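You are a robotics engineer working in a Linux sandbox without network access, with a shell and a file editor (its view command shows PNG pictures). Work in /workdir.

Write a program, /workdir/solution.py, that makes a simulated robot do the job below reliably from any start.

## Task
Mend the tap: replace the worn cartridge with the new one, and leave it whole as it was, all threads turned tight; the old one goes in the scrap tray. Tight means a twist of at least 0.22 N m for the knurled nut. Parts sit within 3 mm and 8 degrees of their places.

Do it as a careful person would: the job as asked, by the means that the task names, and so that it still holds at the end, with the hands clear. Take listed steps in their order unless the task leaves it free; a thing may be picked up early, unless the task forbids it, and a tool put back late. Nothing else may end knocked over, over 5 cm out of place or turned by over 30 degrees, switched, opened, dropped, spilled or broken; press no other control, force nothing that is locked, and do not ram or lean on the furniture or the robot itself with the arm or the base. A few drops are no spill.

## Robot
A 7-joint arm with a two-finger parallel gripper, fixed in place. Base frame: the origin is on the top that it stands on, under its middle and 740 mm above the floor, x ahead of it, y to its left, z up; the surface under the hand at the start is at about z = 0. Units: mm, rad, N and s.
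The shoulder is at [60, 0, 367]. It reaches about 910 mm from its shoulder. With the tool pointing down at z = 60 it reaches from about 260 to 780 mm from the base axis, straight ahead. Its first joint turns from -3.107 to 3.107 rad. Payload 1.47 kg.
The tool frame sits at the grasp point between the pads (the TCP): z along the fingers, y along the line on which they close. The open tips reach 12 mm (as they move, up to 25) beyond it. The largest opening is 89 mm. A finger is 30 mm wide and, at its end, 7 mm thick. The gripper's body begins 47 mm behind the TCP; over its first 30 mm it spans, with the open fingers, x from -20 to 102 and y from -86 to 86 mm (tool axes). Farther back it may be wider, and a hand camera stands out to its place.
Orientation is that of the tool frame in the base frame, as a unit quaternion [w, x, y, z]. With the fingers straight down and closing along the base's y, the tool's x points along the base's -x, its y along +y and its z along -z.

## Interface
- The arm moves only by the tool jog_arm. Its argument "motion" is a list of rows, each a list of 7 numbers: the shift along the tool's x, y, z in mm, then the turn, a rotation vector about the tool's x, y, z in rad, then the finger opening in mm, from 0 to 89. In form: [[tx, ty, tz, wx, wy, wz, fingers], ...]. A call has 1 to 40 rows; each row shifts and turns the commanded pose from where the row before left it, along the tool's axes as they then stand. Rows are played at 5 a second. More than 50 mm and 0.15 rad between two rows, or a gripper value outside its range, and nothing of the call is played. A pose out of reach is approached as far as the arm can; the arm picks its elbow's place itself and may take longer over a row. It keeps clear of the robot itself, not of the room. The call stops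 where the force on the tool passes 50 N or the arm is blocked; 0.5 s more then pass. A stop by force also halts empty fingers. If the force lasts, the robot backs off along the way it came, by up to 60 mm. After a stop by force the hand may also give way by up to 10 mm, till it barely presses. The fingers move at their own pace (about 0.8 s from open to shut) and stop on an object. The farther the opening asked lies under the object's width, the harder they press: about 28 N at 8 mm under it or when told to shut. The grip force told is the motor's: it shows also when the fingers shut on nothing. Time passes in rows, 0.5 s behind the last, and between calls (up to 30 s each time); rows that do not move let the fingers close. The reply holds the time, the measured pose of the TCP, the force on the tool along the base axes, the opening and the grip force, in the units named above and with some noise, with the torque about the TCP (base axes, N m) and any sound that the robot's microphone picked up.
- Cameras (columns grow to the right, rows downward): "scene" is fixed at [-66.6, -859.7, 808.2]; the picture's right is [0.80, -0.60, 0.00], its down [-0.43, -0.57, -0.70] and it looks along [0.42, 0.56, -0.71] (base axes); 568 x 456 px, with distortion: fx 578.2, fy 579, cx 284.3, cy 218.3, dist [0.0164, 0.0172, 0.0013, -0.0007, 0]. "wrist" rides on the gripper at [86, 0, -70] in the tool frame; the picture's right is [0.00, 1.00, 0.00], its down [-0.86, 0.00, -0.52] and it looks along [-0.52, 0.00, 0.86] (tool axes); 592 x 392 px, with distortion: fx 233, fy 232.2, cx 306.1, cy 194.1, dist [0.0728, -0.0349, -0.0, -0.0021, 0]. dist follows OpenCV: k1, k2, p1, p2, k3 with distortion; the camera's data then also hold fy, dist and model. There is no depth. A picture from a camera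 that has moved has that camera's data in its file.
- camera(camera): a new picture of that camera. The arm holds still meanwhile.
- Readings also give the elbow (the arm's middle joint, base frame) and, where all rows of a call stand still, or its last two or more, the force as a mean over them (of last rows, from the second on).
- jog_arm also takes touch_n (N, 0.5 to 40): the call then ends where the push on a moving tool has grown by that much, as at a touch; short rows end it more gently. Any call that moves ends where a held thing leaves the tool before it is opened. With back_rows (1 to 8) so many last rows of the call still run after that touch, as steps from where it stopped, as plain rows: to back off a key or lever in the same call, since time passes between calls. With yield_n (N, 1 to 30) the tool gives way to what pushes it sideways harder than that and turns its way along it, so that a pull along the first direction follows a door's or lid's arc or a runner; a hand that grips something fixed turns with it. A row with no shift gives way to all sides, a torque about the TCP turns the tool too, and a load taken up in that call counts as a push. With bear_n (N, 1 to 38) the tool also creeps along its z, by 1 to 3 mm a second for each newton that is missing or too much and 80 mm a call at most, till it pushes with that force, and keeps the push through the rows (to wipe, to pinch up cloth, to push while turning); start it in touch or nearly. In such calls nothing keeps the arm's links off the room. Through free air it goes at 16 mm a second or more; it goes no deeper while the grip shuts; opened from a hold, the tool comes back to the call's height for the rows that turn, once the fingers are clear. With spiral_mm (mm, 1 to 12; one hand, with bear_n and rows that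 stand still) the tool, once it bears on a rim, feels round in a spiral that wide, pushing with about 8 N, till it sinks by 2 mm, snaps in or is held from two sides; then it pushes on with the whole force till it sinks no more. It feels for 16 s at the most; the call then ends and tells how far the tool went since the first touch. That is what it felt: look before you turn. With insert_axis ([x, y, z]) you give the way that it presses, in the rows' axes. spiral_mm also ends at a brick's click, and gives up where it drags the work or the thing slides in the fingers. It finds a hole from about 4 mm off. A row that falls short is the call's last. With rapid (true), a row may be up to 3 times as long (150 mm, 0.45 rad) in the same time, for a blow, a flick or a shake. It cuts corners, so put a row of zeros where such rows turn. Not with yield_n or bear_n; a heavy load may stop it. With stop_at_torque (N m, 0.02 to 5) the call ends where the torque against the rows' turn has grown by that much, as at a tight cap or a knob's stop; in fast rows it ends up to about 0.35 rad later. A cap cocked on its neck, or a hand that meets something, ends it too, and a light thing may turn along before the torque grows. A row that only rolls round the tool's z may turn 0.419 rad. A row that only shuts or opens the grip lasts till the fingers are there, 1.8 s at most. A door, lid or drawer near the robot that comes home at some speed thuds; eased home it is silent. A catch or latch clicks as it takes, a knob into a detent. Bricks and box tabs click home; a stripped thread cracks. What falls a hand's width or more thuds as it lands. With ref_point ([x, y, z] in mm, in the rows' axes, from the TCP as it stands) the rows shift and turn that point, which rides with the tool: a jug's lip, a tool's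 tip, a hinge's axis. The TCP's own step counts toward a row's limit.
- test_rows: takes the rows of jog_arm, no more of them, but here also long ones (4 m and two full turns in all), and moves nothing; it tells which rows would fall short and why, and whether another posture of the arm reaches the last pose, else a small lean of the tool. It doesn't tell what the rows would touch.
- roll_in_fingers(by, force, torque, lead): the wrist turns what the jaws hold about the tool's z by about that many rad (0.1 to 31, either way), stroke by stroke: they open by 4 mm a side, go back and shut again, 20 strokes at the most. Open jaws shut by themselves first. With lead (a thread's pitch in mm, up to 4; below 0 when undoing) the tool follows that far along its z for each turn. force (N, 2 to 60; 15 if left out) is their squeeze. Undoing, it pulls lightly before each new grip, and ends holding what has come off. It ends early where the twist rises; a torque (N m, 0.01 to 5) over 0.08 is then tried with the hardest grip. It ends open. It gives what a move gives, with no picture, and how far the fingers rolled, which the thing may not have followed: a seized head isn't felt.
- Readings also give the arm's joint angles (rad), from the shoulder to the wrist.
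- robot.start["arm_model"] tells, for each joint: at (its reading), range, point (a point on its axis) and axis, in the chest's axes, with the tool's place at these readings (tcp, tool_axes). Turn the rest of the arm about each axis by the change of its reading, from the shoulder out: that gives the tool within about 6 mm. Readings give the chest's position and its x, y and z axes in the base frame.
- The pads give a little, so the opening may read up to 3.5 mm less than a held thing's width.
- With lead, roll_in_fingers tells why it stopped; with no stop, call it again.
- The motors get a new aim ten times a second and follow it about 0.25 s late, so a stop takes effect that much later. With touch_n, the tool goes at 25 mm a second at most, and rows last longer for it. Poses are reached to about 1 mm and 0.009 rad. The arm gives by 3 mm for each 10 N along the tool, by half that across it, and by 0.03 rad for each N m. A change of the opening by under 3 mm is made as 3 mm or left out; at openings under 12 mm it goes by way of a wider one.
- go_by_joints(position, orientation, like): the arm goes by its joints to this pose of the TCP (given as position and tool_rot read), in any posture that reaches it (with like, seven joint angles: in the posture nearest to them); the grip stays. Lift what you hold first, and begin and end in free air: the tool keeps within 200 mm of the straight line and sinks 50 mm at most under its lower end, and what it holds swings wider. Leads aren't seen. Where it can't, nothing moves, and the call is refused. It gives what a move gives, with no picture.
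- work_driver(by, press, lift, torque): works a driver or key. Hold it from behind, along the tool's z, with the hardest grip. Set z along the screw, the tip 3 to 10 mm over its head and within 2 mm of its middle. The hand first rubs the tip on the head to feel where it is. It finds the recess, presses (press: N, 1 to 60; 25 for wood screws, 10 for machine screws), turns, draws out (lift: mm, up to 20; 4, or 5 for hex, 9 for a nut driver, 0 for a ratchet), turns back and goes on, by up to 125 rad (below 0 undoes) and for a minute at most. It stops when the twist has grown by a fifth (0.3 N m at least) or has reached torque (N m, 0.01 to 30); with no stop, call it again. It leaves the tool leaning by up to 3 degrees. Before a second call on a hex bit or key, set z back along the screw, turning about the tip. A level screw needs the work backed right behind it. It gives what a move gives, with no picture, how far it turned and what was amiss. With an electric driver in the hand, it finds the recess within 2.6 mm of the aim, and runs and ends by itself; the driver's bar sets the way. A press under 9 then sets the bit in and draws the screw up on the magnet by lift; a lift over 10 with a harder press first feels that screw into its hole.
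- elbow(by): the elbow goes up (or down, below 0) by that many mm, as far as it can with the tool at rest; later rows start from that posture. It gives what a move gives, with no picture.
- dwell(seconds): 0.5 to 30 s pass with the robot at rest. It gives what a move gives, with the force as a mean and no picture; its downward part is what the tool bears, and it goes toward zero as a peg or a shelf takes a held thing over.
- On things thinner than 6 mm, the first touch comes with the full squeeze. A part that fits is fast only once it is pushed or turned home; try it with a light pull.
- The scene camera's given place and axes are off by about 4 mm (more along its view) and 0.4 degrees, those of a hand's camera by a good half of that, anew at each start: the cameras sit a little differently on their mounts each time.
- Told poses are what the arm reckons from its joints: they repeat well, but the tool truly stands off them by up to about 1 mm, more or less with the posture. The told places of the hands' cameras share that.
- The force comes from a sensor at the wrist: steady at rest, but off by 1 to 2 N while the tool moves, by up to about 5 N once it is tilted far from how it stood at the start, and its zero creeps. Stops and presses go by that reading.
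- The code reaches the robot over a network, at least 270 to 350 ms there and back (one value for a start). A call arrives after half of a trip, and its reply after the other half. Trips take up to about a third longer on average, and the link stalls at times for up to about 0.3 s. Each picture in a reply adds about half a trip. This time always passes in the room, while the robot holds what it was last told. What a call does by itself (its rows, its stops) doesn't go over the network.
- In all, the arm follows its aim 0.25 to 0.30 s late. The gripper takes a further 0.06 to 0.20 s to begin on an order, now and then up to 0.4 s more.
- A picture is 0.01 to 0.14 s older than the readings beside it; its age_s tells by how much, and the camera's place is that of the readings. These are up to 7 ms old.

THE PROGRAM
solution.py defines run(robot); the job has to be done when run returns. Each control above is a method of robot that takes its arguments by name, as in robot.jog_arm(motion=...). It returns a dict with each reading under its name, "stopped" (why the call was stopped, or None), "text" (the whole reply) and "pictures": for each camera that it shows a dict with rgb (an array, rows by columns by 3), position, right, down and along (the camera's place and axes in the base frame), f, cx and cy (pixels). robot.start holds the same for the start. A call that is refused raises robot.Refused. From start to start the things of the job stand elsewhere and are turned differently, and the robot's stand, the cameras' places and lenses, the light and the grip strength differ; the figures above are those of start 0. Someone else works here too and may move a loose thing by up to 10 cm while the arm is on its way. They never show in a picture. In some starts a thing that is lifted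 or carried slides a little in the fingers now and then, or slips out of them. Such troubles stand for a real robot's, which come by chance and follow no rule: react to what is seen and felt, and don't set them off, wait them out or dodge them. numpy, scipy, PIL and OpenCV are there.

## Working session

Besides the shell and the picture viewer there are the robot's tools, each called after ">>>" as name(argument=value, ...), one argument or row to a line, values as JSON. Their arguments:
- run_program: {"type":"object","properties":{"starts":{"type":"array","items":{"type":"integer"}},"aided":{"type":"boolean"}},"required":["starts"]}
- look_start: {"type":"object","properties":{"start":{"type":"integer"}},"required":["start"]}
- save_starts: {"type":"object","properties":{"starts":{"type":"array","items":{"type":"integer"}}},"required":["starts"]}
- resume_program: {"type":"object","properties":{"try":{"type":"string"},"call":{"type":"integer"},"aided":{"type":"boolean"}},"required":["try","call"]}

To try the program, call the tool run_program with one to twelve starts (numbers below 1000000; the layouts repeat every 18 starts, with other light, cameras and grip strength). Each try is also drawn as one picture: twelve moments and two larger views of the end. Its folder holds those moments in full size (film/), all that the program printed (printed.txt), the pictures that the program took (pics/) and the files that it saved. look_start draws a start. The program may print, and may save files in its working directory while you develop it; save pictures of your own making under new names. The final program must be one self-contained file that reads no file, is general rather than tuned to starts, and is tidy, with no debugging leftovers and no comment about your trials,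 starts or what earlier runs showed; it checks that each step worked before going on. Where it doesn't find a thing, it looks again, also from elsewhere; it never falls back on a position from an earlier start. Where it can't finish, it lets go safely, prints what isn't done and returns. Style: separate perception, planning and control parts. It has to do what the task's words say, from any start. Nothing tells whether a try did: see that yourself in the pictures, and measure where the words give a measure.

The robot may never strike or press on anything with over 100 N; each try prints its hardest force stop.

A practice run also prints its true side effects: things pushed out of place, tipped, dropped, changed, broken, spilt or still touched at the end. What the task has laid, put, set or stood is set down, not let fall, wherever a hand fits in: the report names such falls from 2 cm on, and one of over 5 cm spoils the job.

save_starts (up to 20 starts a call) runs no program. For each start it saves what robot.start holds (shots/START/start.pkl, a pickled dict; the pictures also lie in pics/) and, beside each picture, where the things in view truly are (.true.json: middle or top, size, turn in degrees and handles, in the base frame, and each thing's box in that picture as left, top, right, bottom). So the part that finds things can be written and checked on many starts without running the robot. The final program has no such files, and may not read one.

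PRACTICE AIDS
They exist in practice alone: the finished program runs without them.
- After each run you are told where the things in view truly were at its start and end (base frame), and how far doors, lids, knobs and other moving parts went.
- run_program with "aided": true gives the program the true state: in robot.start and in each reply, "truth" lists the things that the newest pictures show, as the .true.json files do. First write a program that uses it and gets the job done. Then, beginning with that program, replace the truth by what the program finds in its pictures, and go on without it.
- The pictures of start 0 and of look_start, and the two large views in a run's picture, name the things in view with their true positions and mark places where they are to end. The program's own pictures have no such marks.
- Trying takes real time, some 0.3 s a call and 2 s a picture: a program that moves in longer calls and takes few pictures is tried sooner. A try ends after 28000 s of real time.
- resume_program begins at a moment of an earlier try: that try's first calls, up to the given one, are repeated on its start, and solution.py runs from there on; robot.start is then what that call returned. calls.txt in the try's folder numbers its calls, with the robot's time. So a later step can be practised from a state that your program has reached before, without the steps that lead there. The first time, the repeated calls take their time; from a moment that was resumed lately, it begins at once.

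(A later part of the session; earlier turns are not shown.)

```bash
cd /workdir; cut -c1-220 runs/060_start283/log.txt
```

```text
scrap t=339
  take_from_tap t=339 worn cartridge 
    reach_round t=339 worn cartridge 
      travel t=341 [406.7 -52.6 189. ] y-15 p-0 r0.1
    note_grip t=353 worn cartridge [406.7 -52.6  72. ] y135 p-0 r-2.5
      RAISED Missed the worn cartridge was not where the fingers reached for it
    RAISED Missed the worn cartridge was not where the fingers reached for it
  RAISED Missed the worn cartridge was not where the fingers reached for it
PRINT Mishap: the worn cartridge was not where the fingers reached for it.
recover t=356 
  search t=360 worn cartridge
    inspect t=362 worn cartridge 
      travel t=362 [395.2 -62.1 208. ] y-140 p-0 r2.3
      travel t=367 [420.4 -46.4 208. ] y24 p-0 r-0.6
      travel t=374 [398.5 -40.  208. ] y123 p-0 r-2.3
      | #1 body worn cartridge [406.7 -52.6  98. ] sup 0.13 tilt 131 TRUE (20, array([-1.1, -5.5, -5.5]))
    inspect t=379 worn cartridge 
      travel t=379 [398.5 -40.  192. ] y123 p-0 r-2.3
      travel t=385 [420.4 -46.4 192. ] y24 p-0 r-0.6
      travel t=390 [395.2 -62.1 192. ] y-140 p-0 r2.3
      | #4 body worn cartridge [406.7 -52.6  70. ] sup 0.18 tilt 21 TRUE (20, array([ 2.6, -1. ,  0.8]))
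    travel t=397 [406.7 -52.6 200. ] y-9 p-0 r0.0
    | #7 find worn cartridge (200, 0.0) sup 0.20 [357.3 -47.8   0. ] err [-57.9  -1.3 -94.1] -127deg tilt 20
    | #7 strays [] TRUE [414.0, -54.0, 127.0]
    travel t=406 [406.7 -52.6 200. ] y-135 p-0 r2.2
    | #8 find worn cartridge (200, 0.0) sup 0.37 [420. -23.  -0.] err [-26.2 -19.1 -94.1] -127deg tilt 20
    | #8 strays [] TRUE [414.0, -54.0, 127.0]
    inspect t=412 worn cartridge 
      travel t=412 [433.1 -15.7 200. ] y29 p-0 r-0.6
      travel t=420 [427.   -9.7 152. ] y62 p-0 r-1.1
      travel t=423 [418.7  -8.1 194. ] y95 p-0 r-1.7
      | #9 body worn cartridge [420. -23.  -0.] sup 0.10 tilt 131 TRUE (20, array([-13.6, -24.5, -81.1]))
    travel t=426 [406.7 -52.6 200. ] y117 p-0 r-2.2
    | #12 find worn cartridge (200, 0.0) sup 0.29 [417.7 -70.5  -0. ] err [-14.7   4.2 -94.1] -127deg tilt 20
    | #12 strays [] TRUE [414.0, -54.0, 127.0]
    inspect t=435 worn cartridge 
      travel t=435 [398.5 -40.  194. ] y123 p-0 r-2.3
      travel t=438 [420.4 -46.4 194. ] y24 p-0 r-0.6
      travel t=444 [395.2 -62.1 194. ] y-140 p-0 r2.3
      | #13 body worn cartridge [406.7 -52.6   0. ] sup 0.08 tilt 176 TRUE (20, array([ -1. ,  -0.7, -70.1]))
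    travel t=451 [406.7 -52.6 290. ] y-9 p-0 r0.0
    | #16 find worn cartridge (290, 0.0) sup 0.29 [387.7 -47.4  -0. ] err [-27.8   4.1 -94.1] -127deg tilt 20
    | #16 strays [] TRUE [414.0, -54.0, 127.0]
    travel t=460 [ 278.4 -141.1  290. ] y-33 p-0 r-0.0
    | #17 find worn cartridge (290, 0.0) sup 0.25 [ 339.3 -163.1    0. ] err [  -4.5 -131.7  -93.9] -127deg tilt 20
    | #17 strays [[405.0, 279.0]] TRUE [414.0, -54.0, 127.0]
    travel t=464 [428.5 180.7 290. ] y26 p-0 r0.0
    | #18 find worn cartridge (290, 0.0) sup 0.37 [410.8 255.6   0. ] err [132.4 280.6 -95.7] -127deg tilt 20
    | #18 strays [] TRUE [414.0, -54.0, 127.0]
    travel t=469 [619.   17.6 290. ] y2 p-0 r0.0
    | #19 find worn cartridge (290, 0.0) sup 0.30 [ 611.6 -239.1   -0. ] err [ 190.7 -189.7  -94.8] -127deg tilt 20
    | #19 strays [] TRUE [414.0, -54.0, 127.0]
    travel t=474 [ 335.5 -264.5  290. ] y-44 p-0 r0.0
    | #20 find worn cartridge (290, 0.0) sup 0.38 [ 293.8 -116.6    0. ] err [ -45.3 -128.5  -93.2] -127deg tilt 20
    | #20 strays [] TRUE [414.0, -54.0, 127.0]
    inspect t=479 worn cartridge 
      travel t=479 [ 279.9 -122.2  110. ] y-158 p-0 r2.3
      travel t=486 [ 307.3 -123.3  134. ] y-27 p-0 r0.0
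      travel t=492 [ 298.4 -102.3  122. ] y72 p-0 r-1.7
        WOUND [0.412, -0.298, -1.011, 2.962, -0.651, 0.415, -1.236] [22.9, -64.9, 655.0]
      | #21 body worn cartridge [ 293.8 -116.6    0. ] sup 0.09 tilt 87 TRUE (20, array([-110.8,  -83.8, -105.5]))
    travel t=498 [198.3 220.1 290. ] y58 p-0 r0.0
    | #24 find worn cartridge (290, 0.0) sup 0.22 [389.8 -10.6  -0. ] err [ 25.1  45.1 -93.8] -127deg tilt 20
    | #24 strays [] TRUE [414.0, -54.0, 127.0]
    travel t=506 [406.7 -52.6 290. ] y-135 p-0 r2.2
    | #25 find worn cartridge (290, 0.0) sup 0.24 [470.9  53.3  -0. ] err [-116.3  -36.1  -94.5] -127deg tilt 20
    | #25 strays [] TRUE [414.0, -54.0, 127.0]
    travel t=514 [ 278.4 -141.1  290. ] y-159 p-0 r2.2
    | #26 find worn cartridge (290, 0.0) sup 0.39 [ 297.2 -117.6    0. ] err [132.5  16.2 -93.6] -127deg tilt 20
    | #26 strays [] TRUE [414.0, -54.0, 127.0]
    travel t=518 [428.5 180.7 290. ] y-100 p-0 r2.2
    | #27 find worn cartridge (290, 0.0) sup 0.32 [405.3 259.3  -0. ] err [-307.9  -63.7  -95. ] -127deg tilt 20
    | #27 strays [] TRUE [414.0, -54.0, 127.0]
    travel t=523 [619.   17.6 290. ] y-124 p-0 r2.2
    | #28 find worn cartridge (290, 0.0) sup 0.27 [516.2  14.4  -0. ] err [-115.1   43.9  -93.7] -127deg tilt 20
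    | #28 strays [] TRUE [414.0, -54.0, 127.0]
    travel t=527 [ 335.5 -264.5  290. ] y-170 p-0 r2.2
    | #29 find worn cartridge (290, 0.0) sup 0.31 [ 295.6 -125.1   -0. ] err [129.6  49.2 -93.5] -127deg tilt 20
    | #29 strays [] TRUE [414.0, -54.0, 127.0]
    travel t=533 [198.3 220.1 290. ] y-68 p-0 r2.2
    | #30 find worn cartridge (290, 0.0) sup 0.30 [384.3 249.6   0. ] err [-294.4   86.1  -92.7] -127deg tilt 20
    | #30 strays [] TRUE [414.0, -54.0, 127.0]
    inspect t=540 worn cartridge 
      travel t=540 [451.3 -27.7 218. ] y-68 p-0 r1.1
      travel t=545 [458.6  -6.1 134. ] y31 p-0 r-0.6
      travel t=551 [452.3  -0.3 134. ] y64 p-0 r-1.1
      | #31 body worn cartridge [445.7 -13.8   0. ] sup 0.13 tilt 91 TRUE (20, array([   5.6,  -30.2, -111.1]))
    inspect t=554 worn cartridge 
      travel t=554 [361.3 -77.8 218. ] y115 p-0 r-2.3
      travel t=564 [ 361.3 -104.9  140. ] y-115 p-0 r1.7
      travel t=574 [355.  -99.2 152. ] y-148 p-0 r2.3
      | #34 body worn cartridge [367.7 -91.4   0. ] sup 0.15 tilt 90 TRUE (20, array([ -32.2,   18.1, -110.2]))
    inspect t=577 worn cartridge 
      travel t=577 [483.3  10.1 140. ] y-95 p-0 r1.7
      travel t=588 [496.8  33.9 110. ] y36 p-0 r-0.6
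        WOUND [-0.709, 0.442, 0.74, 2.339, -0.592, 0.541, -0.131] [205.0, -78.2, 614.8]
      travel t=594 [481.5  39.7 110. ] y102 p-0 r-1.7
        ROLL -1.126 [197.9, -108.8, 606.9]
        WOUND [-0.913, 0.513, 0.951, 2.368, -0.78, 0.607, -1.126] [197.9, -108.8, 606.9]
      | #37 body worn cartridge [484.7  25.    0. ] sup 0.14 tilt 82 TRUE (20, array([  81.4,  101.5, -110.6]))
    inspect t=599 worn cartridge 
      travel t=599 [ 333.1 -115.8  146. ] y73 p-0 r-1.7
        raise_elbow t=599
      travel t=611 [ 328.3 -145.2  152. ] y-92 p-0 r1.1
      travel t=618 [ 314.9 -135.9  158. ] y-158 p-0 r2.3
      | #40 body worn cartridge [ 328.8 -130.2    0. ] sup 0.17 tilt 156 TRUE (20, array([ -79.9, -107.4, -101.6]))
    RAISED Trouble the worn cartridge was not found
  RAISED Trouble the worn cartridge was not found
PRINT Mishap: the worn cartridge was not found.
recover t=623 
scrap t=633
  take_loose t=633 worn cartridge
    search t=633 worn cartridge
      travel t=634 [406.7 -52.6 290. ] y-9 p-0 r0.0
      | #43 find worn cartridge (290, 0.0) sup 0.36 [385.9 -42.2  -0. ] err [-30.6   9.  -94. ] -127deg tilt 20
      | #43 strays [] TRUE [414.0, -54.0, 127.0]
      inspect t=640 worn cartridge 
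        travel t=640 [377.5 -29.8 200. ] y124 p-0 r-2.3
        travel t=647 [385.6 -27.2 212. ] y91 p-0 r-1.7
        travel t=651 [374.6 -52.  212. ] y-139 p-0 r2.3
          WOUND [-0.935, -0.45, 0.803, 2.716, 0.452, 0.803, 1.915] [33.9, 99.0, 647.0]
        | #44 body worn cartridge [385.9 -42.2  -0. ] sup 0.13 tilt 172 TRUE (20, array([ -2. ,  -0.1, -61.4]))
      travel t=660 [ 278.4 -141.1  290. ] y-33 p-0 r-0.0
      | #47 find worn cartridge (290, 0.0) sup 0.27 [ 339.4 -162.4    0. ] err [  -4.8 -131.   -94.1] -127deg tilt 20
      | #47 strays [] TRUE [414.0, -54.0, 127.0]
      travel t=671 [428.5 180.7 290. ] y26 p-0 r0.0
      | #48 find worn cartridge (290, 0.0) sup 0.36 [520.6  16.9   0. ] err [126.8  18.1 -93.9] -127deg tilt 20
      | #48 strays [] TRUE [414.0, -54.0, 127.0]
      inspect t=676 worn cartridge 
        travel t=676 [510.2  27.7 140. ] y134 p-0 r-2.3
        travel t=684 [517.8  31.6 110. ] y101 p-0 r-1.7
        travel t=687 [511.1   5.4 152. ] y-130 p-0 r2.3
        | #49 body worn cartridge [520.6  16.9   0. ] sup 0.13 tilt 121 TRUE (20, array([ 88.3,  95.9, -94.2]))
      travel t=696 [619.   17.6 290. ] y2 p-0 r0.0
      | #52 find worn cartridge (290, 0.0) sup 0.37 [518.4  15.4   0. ] err [105.8  67.8 -93.4] -127deg tilt 20
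      | #52 strays [] TRUE [414.0, -54.0, 127.0]
      travel t=709 [ 335.5 -264.5  290. ] y-44 p-0 r0.0
      | #53 find worn cartridge (290, 0.0) sup 0.28 [ 341.2 -166.9    0. ] err [  23.4 -132.4  -93.1] -127deg tilt 20
      | #53 strays [] TRUE [414.0, -54.0, 127.0]
      travel t=714 [198.3 220.1 290. ] y58 p-0 r0.0
      | #54 find worn cartridge (290, 0.0) sup 0.00 None 
      | #54 strays [] TRUE [414.0, -54.0, 127.0]
      travel t=720 [406.7 -52.6 290. ] y-135 p-0 r2.2
      | #55 find worn cartridge (290, 0.0) sup 0.29 [432.8 -33.6   0. ] err [-27.9  -2.3 -94. ] -127deg tilt 20
      | #55 strays [] TRUE [414.0, -54.0, 127.0]
      travel t=728 [ 278.4 -141.1  290. ] y-159 p-0 r2.2
      | #56 find worn cartridge (290, 0.0) sup 0.45 [ 338.5 -165.7   -0. ] err [111.   76.  -93.8] -127deg tilt 20
      | #56 strays [] TRUE [414.0, -54.0, 127.0]
      inspect t=732 worn cartridge 
        travel t=732 [ 324.1 -170.2  176. ] y-163 p-0 r2.3
        travel t=736 [ 344.1 -151.8  158. ] y68 p-0 r-1.7
        travel t=745 [ 335.6 -151.   152. ] y101 p-0 r-2.3
        | #57 body worn cartridge [ 338.5 -165.7   -0. ] sup 0.16 tilt 156 TRUE (20, array([ -81.1, -107.3,  -89.2]))
      travel t=748 [428.5 180.7 290. ] y-100 p-0 r2.2
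        WOUND [-0.688, -0.342, 1.079, 2.309, 0.349, 1.026, 1.922] [31.1, 83.1, 651.0]
      | #60 find worn cartridge (290, 0.0) sup 0.37 [407.5 260.2   0. ] err [-309.9  -61.2  -92.6] -127deg tilt 20
      | #60 strays [] TRUE [414.0, -54.0, 127.0]
      travel t=762 [619.   17.6 290. ] y-124 p-0 r2.2
        WOUND [-0.737, 0.492, 0.927, 1.714, -0.421, 1.15, 2.473] [211.0, -80.9, 610.0]
      | #61 find worn cartridge (290, 0.0) sup 0.29 [516.7  15.5   0. ] err [-115.    44.9  -94.5] -127deg tilt 20
      | #61 strays [] TRUE [414.0, -54.0, 127.0]
      travel t=766 [ 335.5 -264.5  290. ] y-170 p-0 r2.2
      | #62 find worn cartridge (290, 0.0) sup 0.35 [ 335.5 -164.8    0. ] err [ 97.   93.8 -94.5] -127deg tilt 20
      | #62 strays [] TRUE [414.0, -54.0, 127.0]
      travel t=772 [198.3 220.1 290. ] y-68 p-0 r2.2
        WOUND [0.243, -0.932, 0.668, 2.733, 0.543, 1.264, 1.703] [-152.0, -19.0, 575.1]
      | #63 find worn cartridge (290, 0.0) sup 0.41 [385.1 251.   -0. ] err [-296.2   83.6  -93.8] -127deg tilt 20
      | #63 strays [] TRUE [414.0, -54.0, 127.0]
      inspect t=779 worn cartridge 
        travel t=779 [451.3 -27.7 218. ] y-68 p-0 r1.1
          raise_elbow t=779
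        travel t=787 [458.6  -6.1 134. ] y31 p-0 r-0.6
          WOUND [0.738, 0.204, -0.721, 2.505, 0.274, 0.499, -0.754] [156.2, 39.9, 645.9]
        travel t=793 [452.3  -0.3 134. ] y64 p-0 r-1.1
        | #64 body worn cartridge [445.7 -13.8   0. ] sup 0.16 tilt 92 TRUE (20, array([  11.9,  -23.7, -111.2]))
      inspect t=796 worn cartridge 
        travel t=796 [361.3 -77.8 218. ] y115 p-0 r-2.3
          WOUND [0.579, -0.546, -0.864, 2.726, -0.548, 0.867, -1.843] [-20.9, -100.9, 635.1]
        travel t=805 [ 361.3 -104.9  140. ] y-115 p-0 r1.7
        travel t=815 [355.  -99.2 152. ] y-148 p-0 r2.3
        | #67 body worn cartridge [367.7 -91.4   0. ] sup 0.15 tilt 107 TRUE (20, array([ -40.7,   10.1, -115.4]))
      inspect t=818 worn cartridge 
        travel t=818 [483.3  10.1 140. ] y-95 p-0 r1.7
        travel t=828 [496.8  33.9 110. ] y36 p-0 r-0.6
        travel t=834 [481.5  39.7 110. ] y102 p-0 r-1.7
        | #70 body worn cartridge [484.7  25.    0. ] sup 0.13 tilt 82 TRUE (20, array([  81.4,  101.7, -110.8]))
      inspect t=839 worn cartridge 
        travel t=839 [ 333.1 -115.8  146. ] y73 p-0 r-1.7
        travel t=848 [ 328.3 -145.2  152. ] y-92 p-0 r1.1
        travel t=856 [ 314.9 -135.9  158. ] y-158 p-0 r2.3
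        | #73 body worn cartridge [ 328.8 -130.2    0. ] sup 0.15 tilt 105 TRUE (20, array([ -93.8,  -98.5, -112.2]))
      inspect t=860 worn cartridge 
        travel t=860 [395.2 -62.1 192. ] y-140 p-0 r2.3
          WOUND [-0.953, -0.265, 0.801, 2.674, 0.305, 0.679, 2.046] [66.9, 56.1, 658.9]
        travel t=868 [421.6 -54.8 192. ] y-9 p-0 r0.0
        travel t=874 [398.5 -40.  192. ] y123 p-0 r-2.3
        | #76 body worn cartridge [406.7 -52.6  70. ] sup 0.25 tilt 154 TRUE (20, array([ -4.6,   2.9, -25.3]))
    take_awkward t=880 worn cartridge
      choose t=880 
        -> [415.7 -54.3 134. ] y-27 p-0 r0.3
      travel t=886 [415.7 -54.3 189. ] y-27 p-0 r0.3
  choose t=904 
    -> [547.8 204.8  69.3] y-34 p-26 r1.0
  travel t=904 [547.8 204.8 111.3] y-34 p-26 r1.0
    | way -15,-21,182 -15,-35,182 -15,-49,176 -14,-63,158 -13,-77,128 -10,-92,108 -8,-107,108 -4,-122,108 0,-136,108 4,-151,108 9,-166,108 15,-181,108 21,-196,108 29,-211,108 36,-225,108 45,-240,108 54,-254,108 64,-269,1
    ROLL 1.977 [235.0, 60.9, 600.2]
  see_tray t=915
    -> [559. 188.   0.] y58 p-0 r-0.7
  set_down t=915 [547.8 204.8  69.3] y-34 p-26 r1.0
    check_hold t=923
    -> True
  search t=928 worn cartridge
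    travel t=929 [555.6 201.8 200. ] y22 p-0 r0.0
      WOUND [-0.332, 0.506, 0.799, 1.925, -0.457, 0.902, 0.314] [237.1, -21.0, 604.9]
    | #80 find worn cartridge (200, 0.0) sup 0.50 [473.7  53.3   0. ] err [-135.1 -107.6   -4. ] -114deg tilt 0
    | #80 strays [[552.0, 202.0]] TRUE [558.0, 205.0, 37.0]
    inspect t=933 worn cartridge 
      travel t=933 [546.6 187.6 110. ] y-109 p-0 r2.3
      travel t=940 [565.5 207.5 110. ] y22 p-0 r0.0
      travel t=946 [538.1 208.3 110. ] y154 p-0 r-2.3
        ROLL -1.63 [296.1, -87.9, 525.9]
        WOUND [-0.541, 0.913, 1.058, 1.96, -1.021, 0.934, -1.63] [296.1, -87.9, 525.9]
      | #81 body worn cartridge [551.6 201.8   0. ] sup 0.23 tilt 0 TRUE (0, array([ 0.6, -1.1, -1. ]))
    inspect t=953 worn cartridge 
      travel t=953 [469.5  67.7 110. ] y106 p-0 r-1.7
        raise_elbow t=953
      travel t=962 [488.5  55.2 110. ] y7 p-0 r0.0
      travel t=967 [465.2  40.9 146. ] y-124 p-0 r2.3
      | #84 body worn cartridge [473.7  53.3   0. ] sup 0.12 tilt 87 TRUE (0, array([ -59.5, -162. ,  -18.6]))
    travel t=973 [555.6 201.8 200. ] y-104 p-0 r2.2
    | #87 find worn cartridge (200, 0.0) sup 0.20 [404.4 266.2   0. ] err [ -22.8 -164.8   -4.5] -114deg tilt 0
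    | #87 strays [[560.0, 210.0]] TRUE [558.0, 205.0, 37.0]
    travel t=979 [555.6 201.8 200. ] y148 p-0 r-2.2
    | #88 find worn cartridge (200, 0.0) sup 0.27 [517.8  22.    0. ] err [-61.1 175.9  -2.9] -114deg tilt 0
    | #88 strays [[564.0, 202.0]] TRUE [558.0, 205.0, 37.0]
    travel t=989 [406.7 -52.6 290. ] y-9 p-0 r0.0
    | #89 find worn cartridge (290, 0.0) sup 0.36 [515.1  10.5  -0. ] err [ -14.6 -197.4   -3.9] -114deg tilt 0
    | #89 strays [[563.0, 215.0]] TRUE [558.0, 205.0, 37.0]
    inspect t=996 worn cartridge 
      travel t=996 [504.8  21.5 146. ] y133 p-0 r-2.3
      travel t=1004 [512.4  25.3 116. ] y100 p-0 r-1.7
      travel t=1007 [505.3  -0.9 146. ] y-130 p-0 r2.3
      | #90 body worn cartridge [515.1  10.5  -0. ] sup 0.13 tilt 108 TRUE (0, array([ -55.4, -164.9,  -11.4]))
    travel t=1016 [ 278.4 -141.1  290. ] y-33 p-0 r-0.0
    | #93 find worn cartridge (290, 0.0) sup 0.27 [ 339.3 -162.4   -0. ] err [  14.5 -426.4   -5.4] -114deg tilt 0
    | #93 strays [[397.0, 283.0]] TRUE [558.0, 205.0, 37.0]
    travel t=1028 [428.5 180.7 290. ] y26 p-0 r0.0
    | #94 find worn cartridge (290, 0.0) sup 0.46 [371.7 -42.9  -0. ] err [-276.1 -139.6   -4.1] -114deg tilt 0
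    | #94 strays [[557.0, 201.0]] TRUE [558.0, 205.0, 37.0]
    inspect t=1032 worn cartridge 
      travel t=1032 [363.3 -30.5 200. ] y124 p-0 r-2.3
      travel t=1039 [371.4 -27.9 218. ] y91 p-0 r-1.7
      travel t=1042 [360.3 -52.6 212. ] y-140 p-0 r2.3
      | #95 body worn cartridge [371.7 -42.9  -0. ] sup 0.12 tilt 162 TRUE (0, array([-144.6, -274. ,   23.1]))
    travel t=1051 [619.   17.6 290. ] y2 p-0 r0.0
    | #98 find worn cartridge (290, 0.0) sup 0.32 [ 612.3 -238.6   -0. ] err [  41.3 -443.5   -5.7] -114deg tilt 0
    | #98 strays [[555.0, 206.0]] TRUE [558.0, 205.0, 37.0]
    travel t=1063 [ 335.5 -264.5  290. ] y-44 p-0 r0.0
    | #99 find worn cartridge (290, 0.0) sup 0.34 [ 340.8 -165.5    0. ] err [  96.7 -417.5   -3.1] -114deg tilt 0
    | #99 strays [] TRUE [558.0, 205.0, 37.0]
    travel t=1068 [198.3 220.1 290. ] y58 p-0 r0.0
    | #100 find worn cartridge (290, 0.0) sup 0.00 None 
    | #100 strays [] TRUE [558.0, 205.0, 37.0]
    travel t=1075 [406.7 -52.6 290. ] y-135 p-0 r2.2
      raise_elbow t=1075
    | #101 find worn cartridge (290, 0.0) sup 0.31 [471.6  53.7  -0. ] err [167.9  42.9  -4.2] -114deg tilt 0
    | #101 strays [] TRUE [558.0, 205.0, 37.0]
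    travel t=1084 [ 278.4 -141.1  290. ] y-159 p-0 r2.2
    | #102 find worn cartridge (290, 0.0) sup 0.47 [ 296.7 -119.7    0. ] err [359.9 209.   -1.5] -114deg tilt 0
    | #102 strays [] TRUE [558.0, 205.0, 37.0]
    inspect t=1088 worn cartridge 
      travel t=1088 [ 282.7 -125.2  110. ] y-159 p-0 r2.3
      travel t=1092 [ 310.1 -126.5  140. ] y-27 p-0 r0.0
      travel t=1098 [ 292.8 -105.2  146. ] y105 p-0 r-2.3
      | #103 body worn cartridge [ 296.7 -119.7    0. ] sup 0.12 tilt 109 TRUE (0, array([-248.2, -311.4,  -21.8]))
    travel t=1104 [428.5 180.7 290. ] y-100 p-0 r2.2
      WOUND [-0.609, -0.298, 1.009, 2.307, 0.297, 1.019, 1.96] [36.0, 71.0, 654.8]
    | #106 find worn cartridge (290, 0.0) sup 0.36 [405.8 257.6   0. ] err [ -27.6 -159.7   -4.2] -114deg tilt 0
    | #106 strays [[565.0, 209.0]] TRUE [558.0, 205.0, 37.0]
    travel t=1116 [619.   17.6 290. ] y-124 p-0 r2.2
      WOUND [-0.684, 0.461, 0.852, 1.717, -0.37, 1.136, 2.442] [209.9, -71.0, 614.1]
    | #107 find worn cartridge (290, 0.0) sup 0.28 [ 721.9 -180.5   -0. ] err [225.9 351.   -1.4] -114deg tilt 0
    | #107 strays [[559.0, 218.0]] TRUE [558.0, 205.0, 37.0]
    travel t=1120 [ 335.5 -264.5  290. ] y-170 p-0 r2.2
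    | #108 find worn cartridge (290, 0.0) sup 0.33 [ 336.  -164.3    0. ] err [285.6 321.5  -6.1] -114deg tilt 0
    | #108 strays [] TRUE [558.0, 205.0, 37.0]
    travel t=1126 [198.3 220.1 290. ] y-68 p-0 r2.2
      ROLL 1.669 [-155.9, -10.0, 571.0]
      WOUND [0.202, -0.946, 0.689, 2.723, 0.567, 1.288, 1.669] [-155.9, -10.0, 571.0]
    | #109 find worn cartridge (290, 0.0) sup 0.43 [385.2 250.1   0. ] err [-107.  -144.1   -4. ] -114deg tilt 0
    | #109 strays [] TRUE [558.0, 205.0, 37.0]
    inspect t=1134 worn cartridge 
      travel t=1134 [451.3 -27.7 218. ] y-68 p-0 r1.1
        raise_elbow t=1134
      travel t=1141 [458.6  -6.1 134. ] y31 p-0 r-0.6
      travel t=1146 [452.3  -0.3 134. ] y64 p-0 r-1.1
      | #110 body worn cartridge [445.7 -13.8   0. ] sup 0.13 tilt 109 TRUE (0, array([-131.8, -283.1,  -22.5]))
    inspect t=1150 worn cartridge 
      travel t=1150 [361.3 -77.8 218. ] y115 p-0 r-2.3
      travel t=1160 [ 361.3 -104.9  140. ] y-115 p-0 r1.7
      travel t=1169 [355.  -99.2 152. ] y-148 p-0 r2.3
      | #113 body worn cartridge [367.7 -91.4   0. ] sup 0.13 tilt 94 TRUE (0, array([-178.1, -243.4,  -19. ]))
    inspect t=1172 worn cartridge 
      travel t=1172 [483.3  10.1 140. ] y-95 p-0 r1.7
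      travel t=1182 [496.8  33.9 110. ] y36 p-0 r-0.6
      travel t=1189 [481.5  39.7 110. ] y102 p-0 r-1.7
      | #116 body worn cartridge [484.7  25.    0. ] sup 0.17 tilt 82 TRUE (0, array([ -62.6, -157.1,  -20.4]))
    inspect t=1193 worn cartridge 
      travel t=1193 [ 333.1 -115.8  146. ] y73 p-0 r-1.7
      travel t=1204 [ 328.3 -145.2  152. ] y-92 p-0 r1.1
        WOUND [-1.48, -0.319, 1.084, 2.796, 0.539, 0.576, 0.716] [100.0, 72.9, 652.8]
      travel t=1211 [ 314.9 -135.9  158. ] y-158 p-0 r2.3
        ROLL 1.67 [102.8, 141.0, 626.1]
        WOUND [-1.527, -0.557, 1.199, 2.829, 0.836, 0.714, 1.67] [102.8, 141.0, 626.1]
      | #119 body worn cartridge [ 328.8 -130.2    0. ] sup 0.14 tilt 83 TRUE (0, array([-232.7, -353.5,  -23.4]))
    inspect t=1215 worn cartridge 
      travel t=1215 [395.2 -62.1 192. ] y-140 p-0 r2.3
        raise_elbow t=1215
        WOUND [-0.906, -0.26, 0.752, 2.679, 0.288, 0.668, 2.053] [65.0, 51.8, 659.9]
      travel t=1226 [421.6 -54.8 192. ] y-9 p-0 r0.0
      travel t=1232 [398.5 -40.  192. ] y123 p-0 r-2.3
      | #122 body worn cartridge [406.7 -52.6  70. ] sup 0.11 tilt 131 TRUE (0, array([-145.5, -261.3,   58.1]))
    inspect t=1238 worn cartridge 
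      travel t=1238 [398.5 -40.  208. ] y123 p-0 r-2.3
      travel t=1243 [421.6 -54.8 208. ] y-9 p-0 r0.0
      travel t=1249 [395.2 -62.1 208. ] y-140 p-0 r2.3
        WOUND [-0.965, -0.326, 0.805, 2.658, 0.354, 0.745, 1.995] [57.1, 71.0, 655.9]
      | #125 body worn cartridge [406.7 -52.6  98. ] sup 0.07 tilt 131 TRUE (0, array([-158.8, -264.5,   81.5]))
```

```bash
cd /workdir; ls; ls src dev; wc -l src/*; cat mk.sh; cat src/a_head.py src/b_view.py
```

```text
dev
mk.sh
pics
runs
shots
solution.py
src
start0
dev:
base.py
clean_056.py
e1.py
e10.py
e11.py
e12.py
e13.py
e14.py
e15.py
e16.py
e17.py
e18.py
e2.py
e3.py
e4.py
e5.py
e6.py
e7.py
e8.py
e9.py
ed.py
fallback_033.py
geo.py
hook.py
lg.sh
lib.py
mont.py
rep.py
slides.py
state.pkl
strip.py
sum.sh
t1.py
t10.py
t11.py
t12.py
t13.py
t14.py
t15.py
t16.py
t17.py
t18.py
t19.py
t2.py
t20.py
t21.py
t22.py
t23.py
t24.py
t25.py
t26.py
t27.py
t3.py
t4.py
t5.py
t6.py
t7.py
t8.py
t9.py
v.py
x1.py
x2.py
x3.py
x4.py
x5.py

src:
a_head.py
b_view.py
c_fit.py
d_plan.py
e_arm.py
f_job.py
  124 src/a_head.py
  150 src/b_view.py
  445 src/c_fit.py
  509 src/d_plan.py
  206 src/e_arm.py
  602 src/f_job.py
 2036 total
#!/bin/sh
cd /workdir; cat src/a_head.py src/b_view.py src/c_fit.py src/d_plan.py src/e_arm.py src/f_job.py "$@" > solution.py; python3 -c "import ast;ast.parse(open('solution.py').read())"; python3 -m pyflakes solution.py 2>/dev/null | head
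"""Mend a single-lever tap: swap the worn cartridge for the new one.

Perception finds the tap, the tray and the loose parts, planning chooses places and hand
poses, control moves the arm, and Job strings the steps together and checks each of them.
Lengths are in mm, angles in rad, forces in N, all in the base frame unless said otherwise.
"""
from contextlib import suppress
from dataclasses import dataclass, replace
from functools import cache, cached_property
from itertools import combinations, product

import cv2
import numpy as np
from scipy import ndimage
from scipy.optimize import least_squares
from scipy.signal import fftconvolve
from scipy.spatial.transform import Rotation

# ======================================================================================
# The things of the job
# ======================================================================================

UP = np.array([0.0, 0.0, 1.0])
BOARD_HALF = np.array([44.6, 139.6])    # along and across the lever
BOARD_TOP = 21.4
SPOUT_YAW = np.radians(120)             # from the lever
SPOUT_LINE = [[0, 0, 52], [170, 0, 122], [190, 0, 112], [197, 0, 92]]
TRAY_HALF = np.array([65.0, 50.0])
TRAY_FLOOR, TRAY_RIM = 4.0, 25.0
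THREAD_PITCH = 1.5
NUT_TORQUE = 0.33                       # N m; tight is 0.22 or more
DOT_OFFSET, DOT_HEIGHT = 6.0, 28.2      # the blue and the red dot on the handle
SOCKET_HALF = 5.0                       # the square hole in its foot
LEVER = np.array([[24.0, 0.0, 20.2], [74.0, 0.0, 28.5]])      # the middle line of its lever
LEVER_HALF = np.array([0.0, 8.0, 3.0])
WAIST = 17.0                            # how far from its foot a fallen part is taken
LEANING = 0.25                          # a part that is tilted by more has fallen over
JAMMED = 0.15                           # a cartridge that is tilted by more sticks in the tap's mouth


@dataclass(frozen=True)
class Part:
    name: str
    radius: float       # of its foot
    height: float
    width: float        # where the fingers take it
    opening: float      # of the fingers before they take it
    hold: float         # height of the TCP over its foot when it is held
    home: float         # height of its foot on the whole tap
    entry: float        # height of its foot where it first meets the tap
    rest: float         # height of its foot when it is put on, but not yet pressed or screwed home
    steady: float       # let go with no more tilt than this, it settles on its foot
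    profile: tuple      # radii and heights of the corners of its round body, anticlockwise


HANDLE = Part("handle", 20.0, 32.0, 40.0, 70.0, 29.5, 122.0, 138.0, 123.5, 0.65,
              ((0, 0), (20, 0), (20, 24), (17, 28), (0, 28)))
DOME = Part("dome cover", 26.5, 28.0, 53.0, 80.0, 27.0, 90.0, 110.0, 91.5, 0.65,
            ((24.3, 0), (26.8, 0), (26.8, 19.8), (18.7, 28), (12.85, 28), (24.3, 19)))
NUT = Part("knurled nut", 23.0, 16.0, 46.0, 72.0, 26.5, 92.0, 108.0, 96.7, 0.65,
           ((20.5, 0), (23.5, 0), (23.5, 16), (12.3, 16), (12.3, 11), (20.5, 11)))
WORN = Part("worn cartridge", 16.5, 66.0, 24.0, 50.0, 62.0, 72.0, 102.0, 72.0, 0.15,
            ((0, 0), (16.5, 0), (16.5, 32), (12, 32), (12, 45), (6, 45), (6, 66), (0, 66)))
NEW = replace(WORN, name="new cartridge")
HUB = replace(HANDLE, name="handle without its lever")
CARTRIDGES = (WORN, NEW)


def wrap(angle):
    return (angle + np.pi) % (2 * np.pi) - np.pi


def turn_z(angle):
    return Rotation.from_rotvec([0, 0, angle]).as_matrix()


def turn_y(angle):
    return Rotation.from_rotvec([0, angle, 0]).as_matrix()


@dataclass(frozen=True, eq=False)
class Pose:
    """A frame.

    A part's origin is the middle of its foot, z its axis, and x runs along its lever or lug.
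    The hand's origin is the TCP, x points to its camera and z from the fingers to the wrist.
    """
    p: np.ndarray
    R: np.ndarray

    @staticmethod
    def of(x, y, z, yaw=0.0, pitch=0.0):
        return Pose(np.array([x, y, z], float), turn_z(yaw) @ turn_y(pitch))

    @property
    def yaw(self):
        return np.arctan2(-self.R[0, 1], self.R[1, 1])

    @property
    def pitch(self):
        return np.arctan2(-self.R[2, 0], self.R[2, 2])

    @property
    def tilt(self):
        return np.arccos(np.clip(self.R[2, 2], -1, 1))

    def at(self, points):
        return np.asarray(points, float) @ self.R.T + self.p

    def local(self, points):
        return (np.asarray(points, float) - self.p) @ self.R

    def __matmul__(self, other):
        return Pose(self.at(other.p), self.R @ other.R)

    def inverse(self):
        return Pose(-self.p @ self.R, self.R.T)

    def shifted(self, shift):
        return Pose(self.p + shift, self.R)

    def nudged(self, change):
        """Shifted by change[:3] and turned by change[3:], both in its own axes."""
        return self @ Pose(np.asarray(change[:3], float), Rotation.from_rotvec(change[3:]).as_matrix())


# ======================================================================================
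# Perception
# ======================================================================================

def told_camera(picture):
    axes = np.column_stack([picture["right"], picture["down"], picture["along"]])
    return Pose(np.array(picture["position"], float), Rotation.from_matrix(axes).as_matrix())


class View:
    """One picture with its camera, and the hand that carried it, if any."""

    def __init__(self, picture, camera, hand=None):
        self.rgb = np.asarray(picture["rgb"], np.float32)
        self.camera, self.hand = camera, hand
        self.focal = np.array([picture["f"], picture.get("fy", picture["f"])], float)
        self.centre = np.array([picture["cx"], picture["cy"]], float)
        self.dist = np.array(picture.get("dist", [0] * 5), float)

    def project(self, points, camera=None):
        """Pixels of points; those outside the lens's cone land far outside the picture."""
        q = (camera or self.camera).local(points)
        depth = np.maximum(q[..., 2], 1e-3)
        x, y = q[..., 0] / depth, q[..., 1] / depth
        r = np.minimum(x * x + y * y, 2.6)
        k1, k2, p1, p2, k3 = self.dist
        gain = 1 + r * (k1 + r * (k2 + r * k3))
        inside = r < 2.6
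        u = x * gain + inside * (2 * p1 * x * y + p2 * (r + 2 * x * x))
        v = y * gain + inside * (p1 * (r + 2 * y * y) + 2 * p2 * x * y)
        return np.clip(np.stack([u, v], -1) * self.focal + self.centre, -9999, 9999)

    def shows(self, points, border=2):
        pixels = self.project(points)
        return np.all((pixels > border) & (pixels < np.array(self.rgb.shape[1::-1]) - 1 - border), -1)

    @staticmethod
    def sample(image, pixels, outside=0.0):
        """Interpolated values of an image at a two-dimensional array of pixels."""
        pixels = pixels.astype(np.float32)
        return cv2.remap(np.asarray(image, np.float32), pixels[..., 0], pixels[..., 1], cv2.INTER_LINEAR,
                         borderValue=(outside,) * 3)

    @cached_property
    def log(self):
        return np.log(cv2.GaussianBlur(self.rgb, (0, 0), 0.7) + 6)

    @cached_property
    def grey(self):
        return np.sqrt(self.rgb.mean(-1) + 4)

    @cached_property
    def warm(self):
        """Log ratios red over green and green over blue."""
        return self.log[..., 0] - self.log[..., 1], self.log[..., 1] - self.log[..., 2]

    @cached_property
    def wood(self):
        rg, gb = self.warm
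        return (rg > 0.08) & (rg < 0.62) & (gb > 0.22)

    @cached_property
    def red(self):
        rg, gb = self.warm
        return (rg > 0.7) & (gb < 0.45 * rg)

    @cached_property
    def yellow(self):
        rg, gb = self.warm
        return gb - 2 * np.abs(rg) > 0.3

    @cached_property
    def blue(self):
        return self.log[..., 2] - self.log[..., :2].max(-1) > 0.35

    @cached_property
    def table(self):
        """Pixels that show the green table top."""
        rg, gb = (cv2.GaussianBlur(ratio, (0, 0), 1.0) for ratio in self.warm)
        green = (gb - rg) / 2
        fits = (rg < 0) & (gb > -0.1) & (self.rgb[..., 1] > 18)
        sure = green[fits & (green > 0.11)]
        if sure.size < 500:
            return np.zeros(green.shape, bool)
        mask = (fits & (green > 0.64 * np.median(sure))).astype(np.uint8)
        return cv2.morphologyEx(mask, cv2.MORPH_OPEN, np.ones((4, 4), np.uint8)) > 0

    @cached_property
    def steel(self):
        return ~(self.table | self.wood | self.red | self.yellow | self.blue)

    @cached_property
    def ridges(self):
        """For eight directions of the normal, how clear an edge each pixel shows, from 0 to 1."""
        light = cv2.GaussianBlur(np.sqrt(self.rgb + 4), (0, 0), 0.8)
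        dx, dy = cv2.Sobel(light, -1, 1, 0), cv2.Sobel(light, -1, 0, 1)
        slopes = np.array([np.linalg.norm(np.cos(angle) * dx + np.sin(angle) * dy, axis=-1)
                           for angle in np.arange(8) * np.pi / 8], np.float32)
        clear = np.maximum(slopes - 1.5 * np.roll(slopes, 4, 0), 0)
        return clear / (clear + 3 * np.median(slopes) + 1.5)

    @cached_property
    def wide_ridges(self):
        return ndimage.gaussian_filter(ndimage.maximum_filter(self.ridges, (1, 3, 3)), (0, 1, 1))


def level_grid(centre, reach, step, height):
    offsets = np.arange(-round(reach / step), round(reach / step) + 1) * step
    x, y = np.meshgrid(centre[0] + offsets, centre[1] + offsets, indexing="ij")
    return np.stack([x, y, np.full_like(x, height)], -1)


def find_rectangle(view, mask, height, half, hollow, centre, reach, step):
    """Best place on the table for a level rectangle (with a hollow) that mask shows, and its score."""
    grid = level_grid(centre, reach, step, height)
    pixels = view.project(grid)
    seen, table = view.sample(mask, pixels), view.sample(view.table, pixels)
    offsets = level_grid((0, 0), np.hypot(*half) + 30, step, 0)
    best = (None, -np.inf)
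    yaws = np.radians(np.arange(0, 180, 6))
    for _ in range(2):
        for yaw in yaws:
            local = np.abs(offsets @ turn_z(yaw))[..., :2]
            whole = np.all(local < half, -1)
            within = whole & ~np.all(local < hollow, -1)
            around = np.all(local < half + 28, -1) & ~np.all(local < half + 6, -1)
            core = np.all(local < hollow - 6, -1)
            around = around / around.sum()
            score = (fftconvolve(seen, within / within.sum() - around - 0.7 * core / max(core.sum(), 1), "same")
                     + 0.6 * fftconvolve(table, around - whole / whole.sum(), "same"))
            index = np.unravel_index(score.argmax(), score.shape)
            if score[index] > best[1]:
                best = (Pose.of(*grid[index][:2], 0, yaw), score[index])
        yaws = best[0].yaw + np.radians([-4, -2, 2, 4])
    return best


def find_board(view, centre=(250, 0), reach=850):
    """The tap's board, roughly; the lever's side is taken to be the one toward the robot."""
    board, score = find_rectangle(view, view.wood, BOARD_TOP - 4, BOARD_HALF, BOARD_HALF - 15, centre, reach, 4.0)
    if score < 0.6:
        return None
    return board if board.R[:, 0] @ board.p < 0 else board @ Pose.of(0, 0, 0, np.pi)


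def find_tray(view, centre=(250, 0), reach=850, step=5.0):
    tray, score = find_rectangle(view, view.red, 18, TRAY_HALF, np.zeros(2), centre, reach, step)
    return tray if score > 0.85 else None
```

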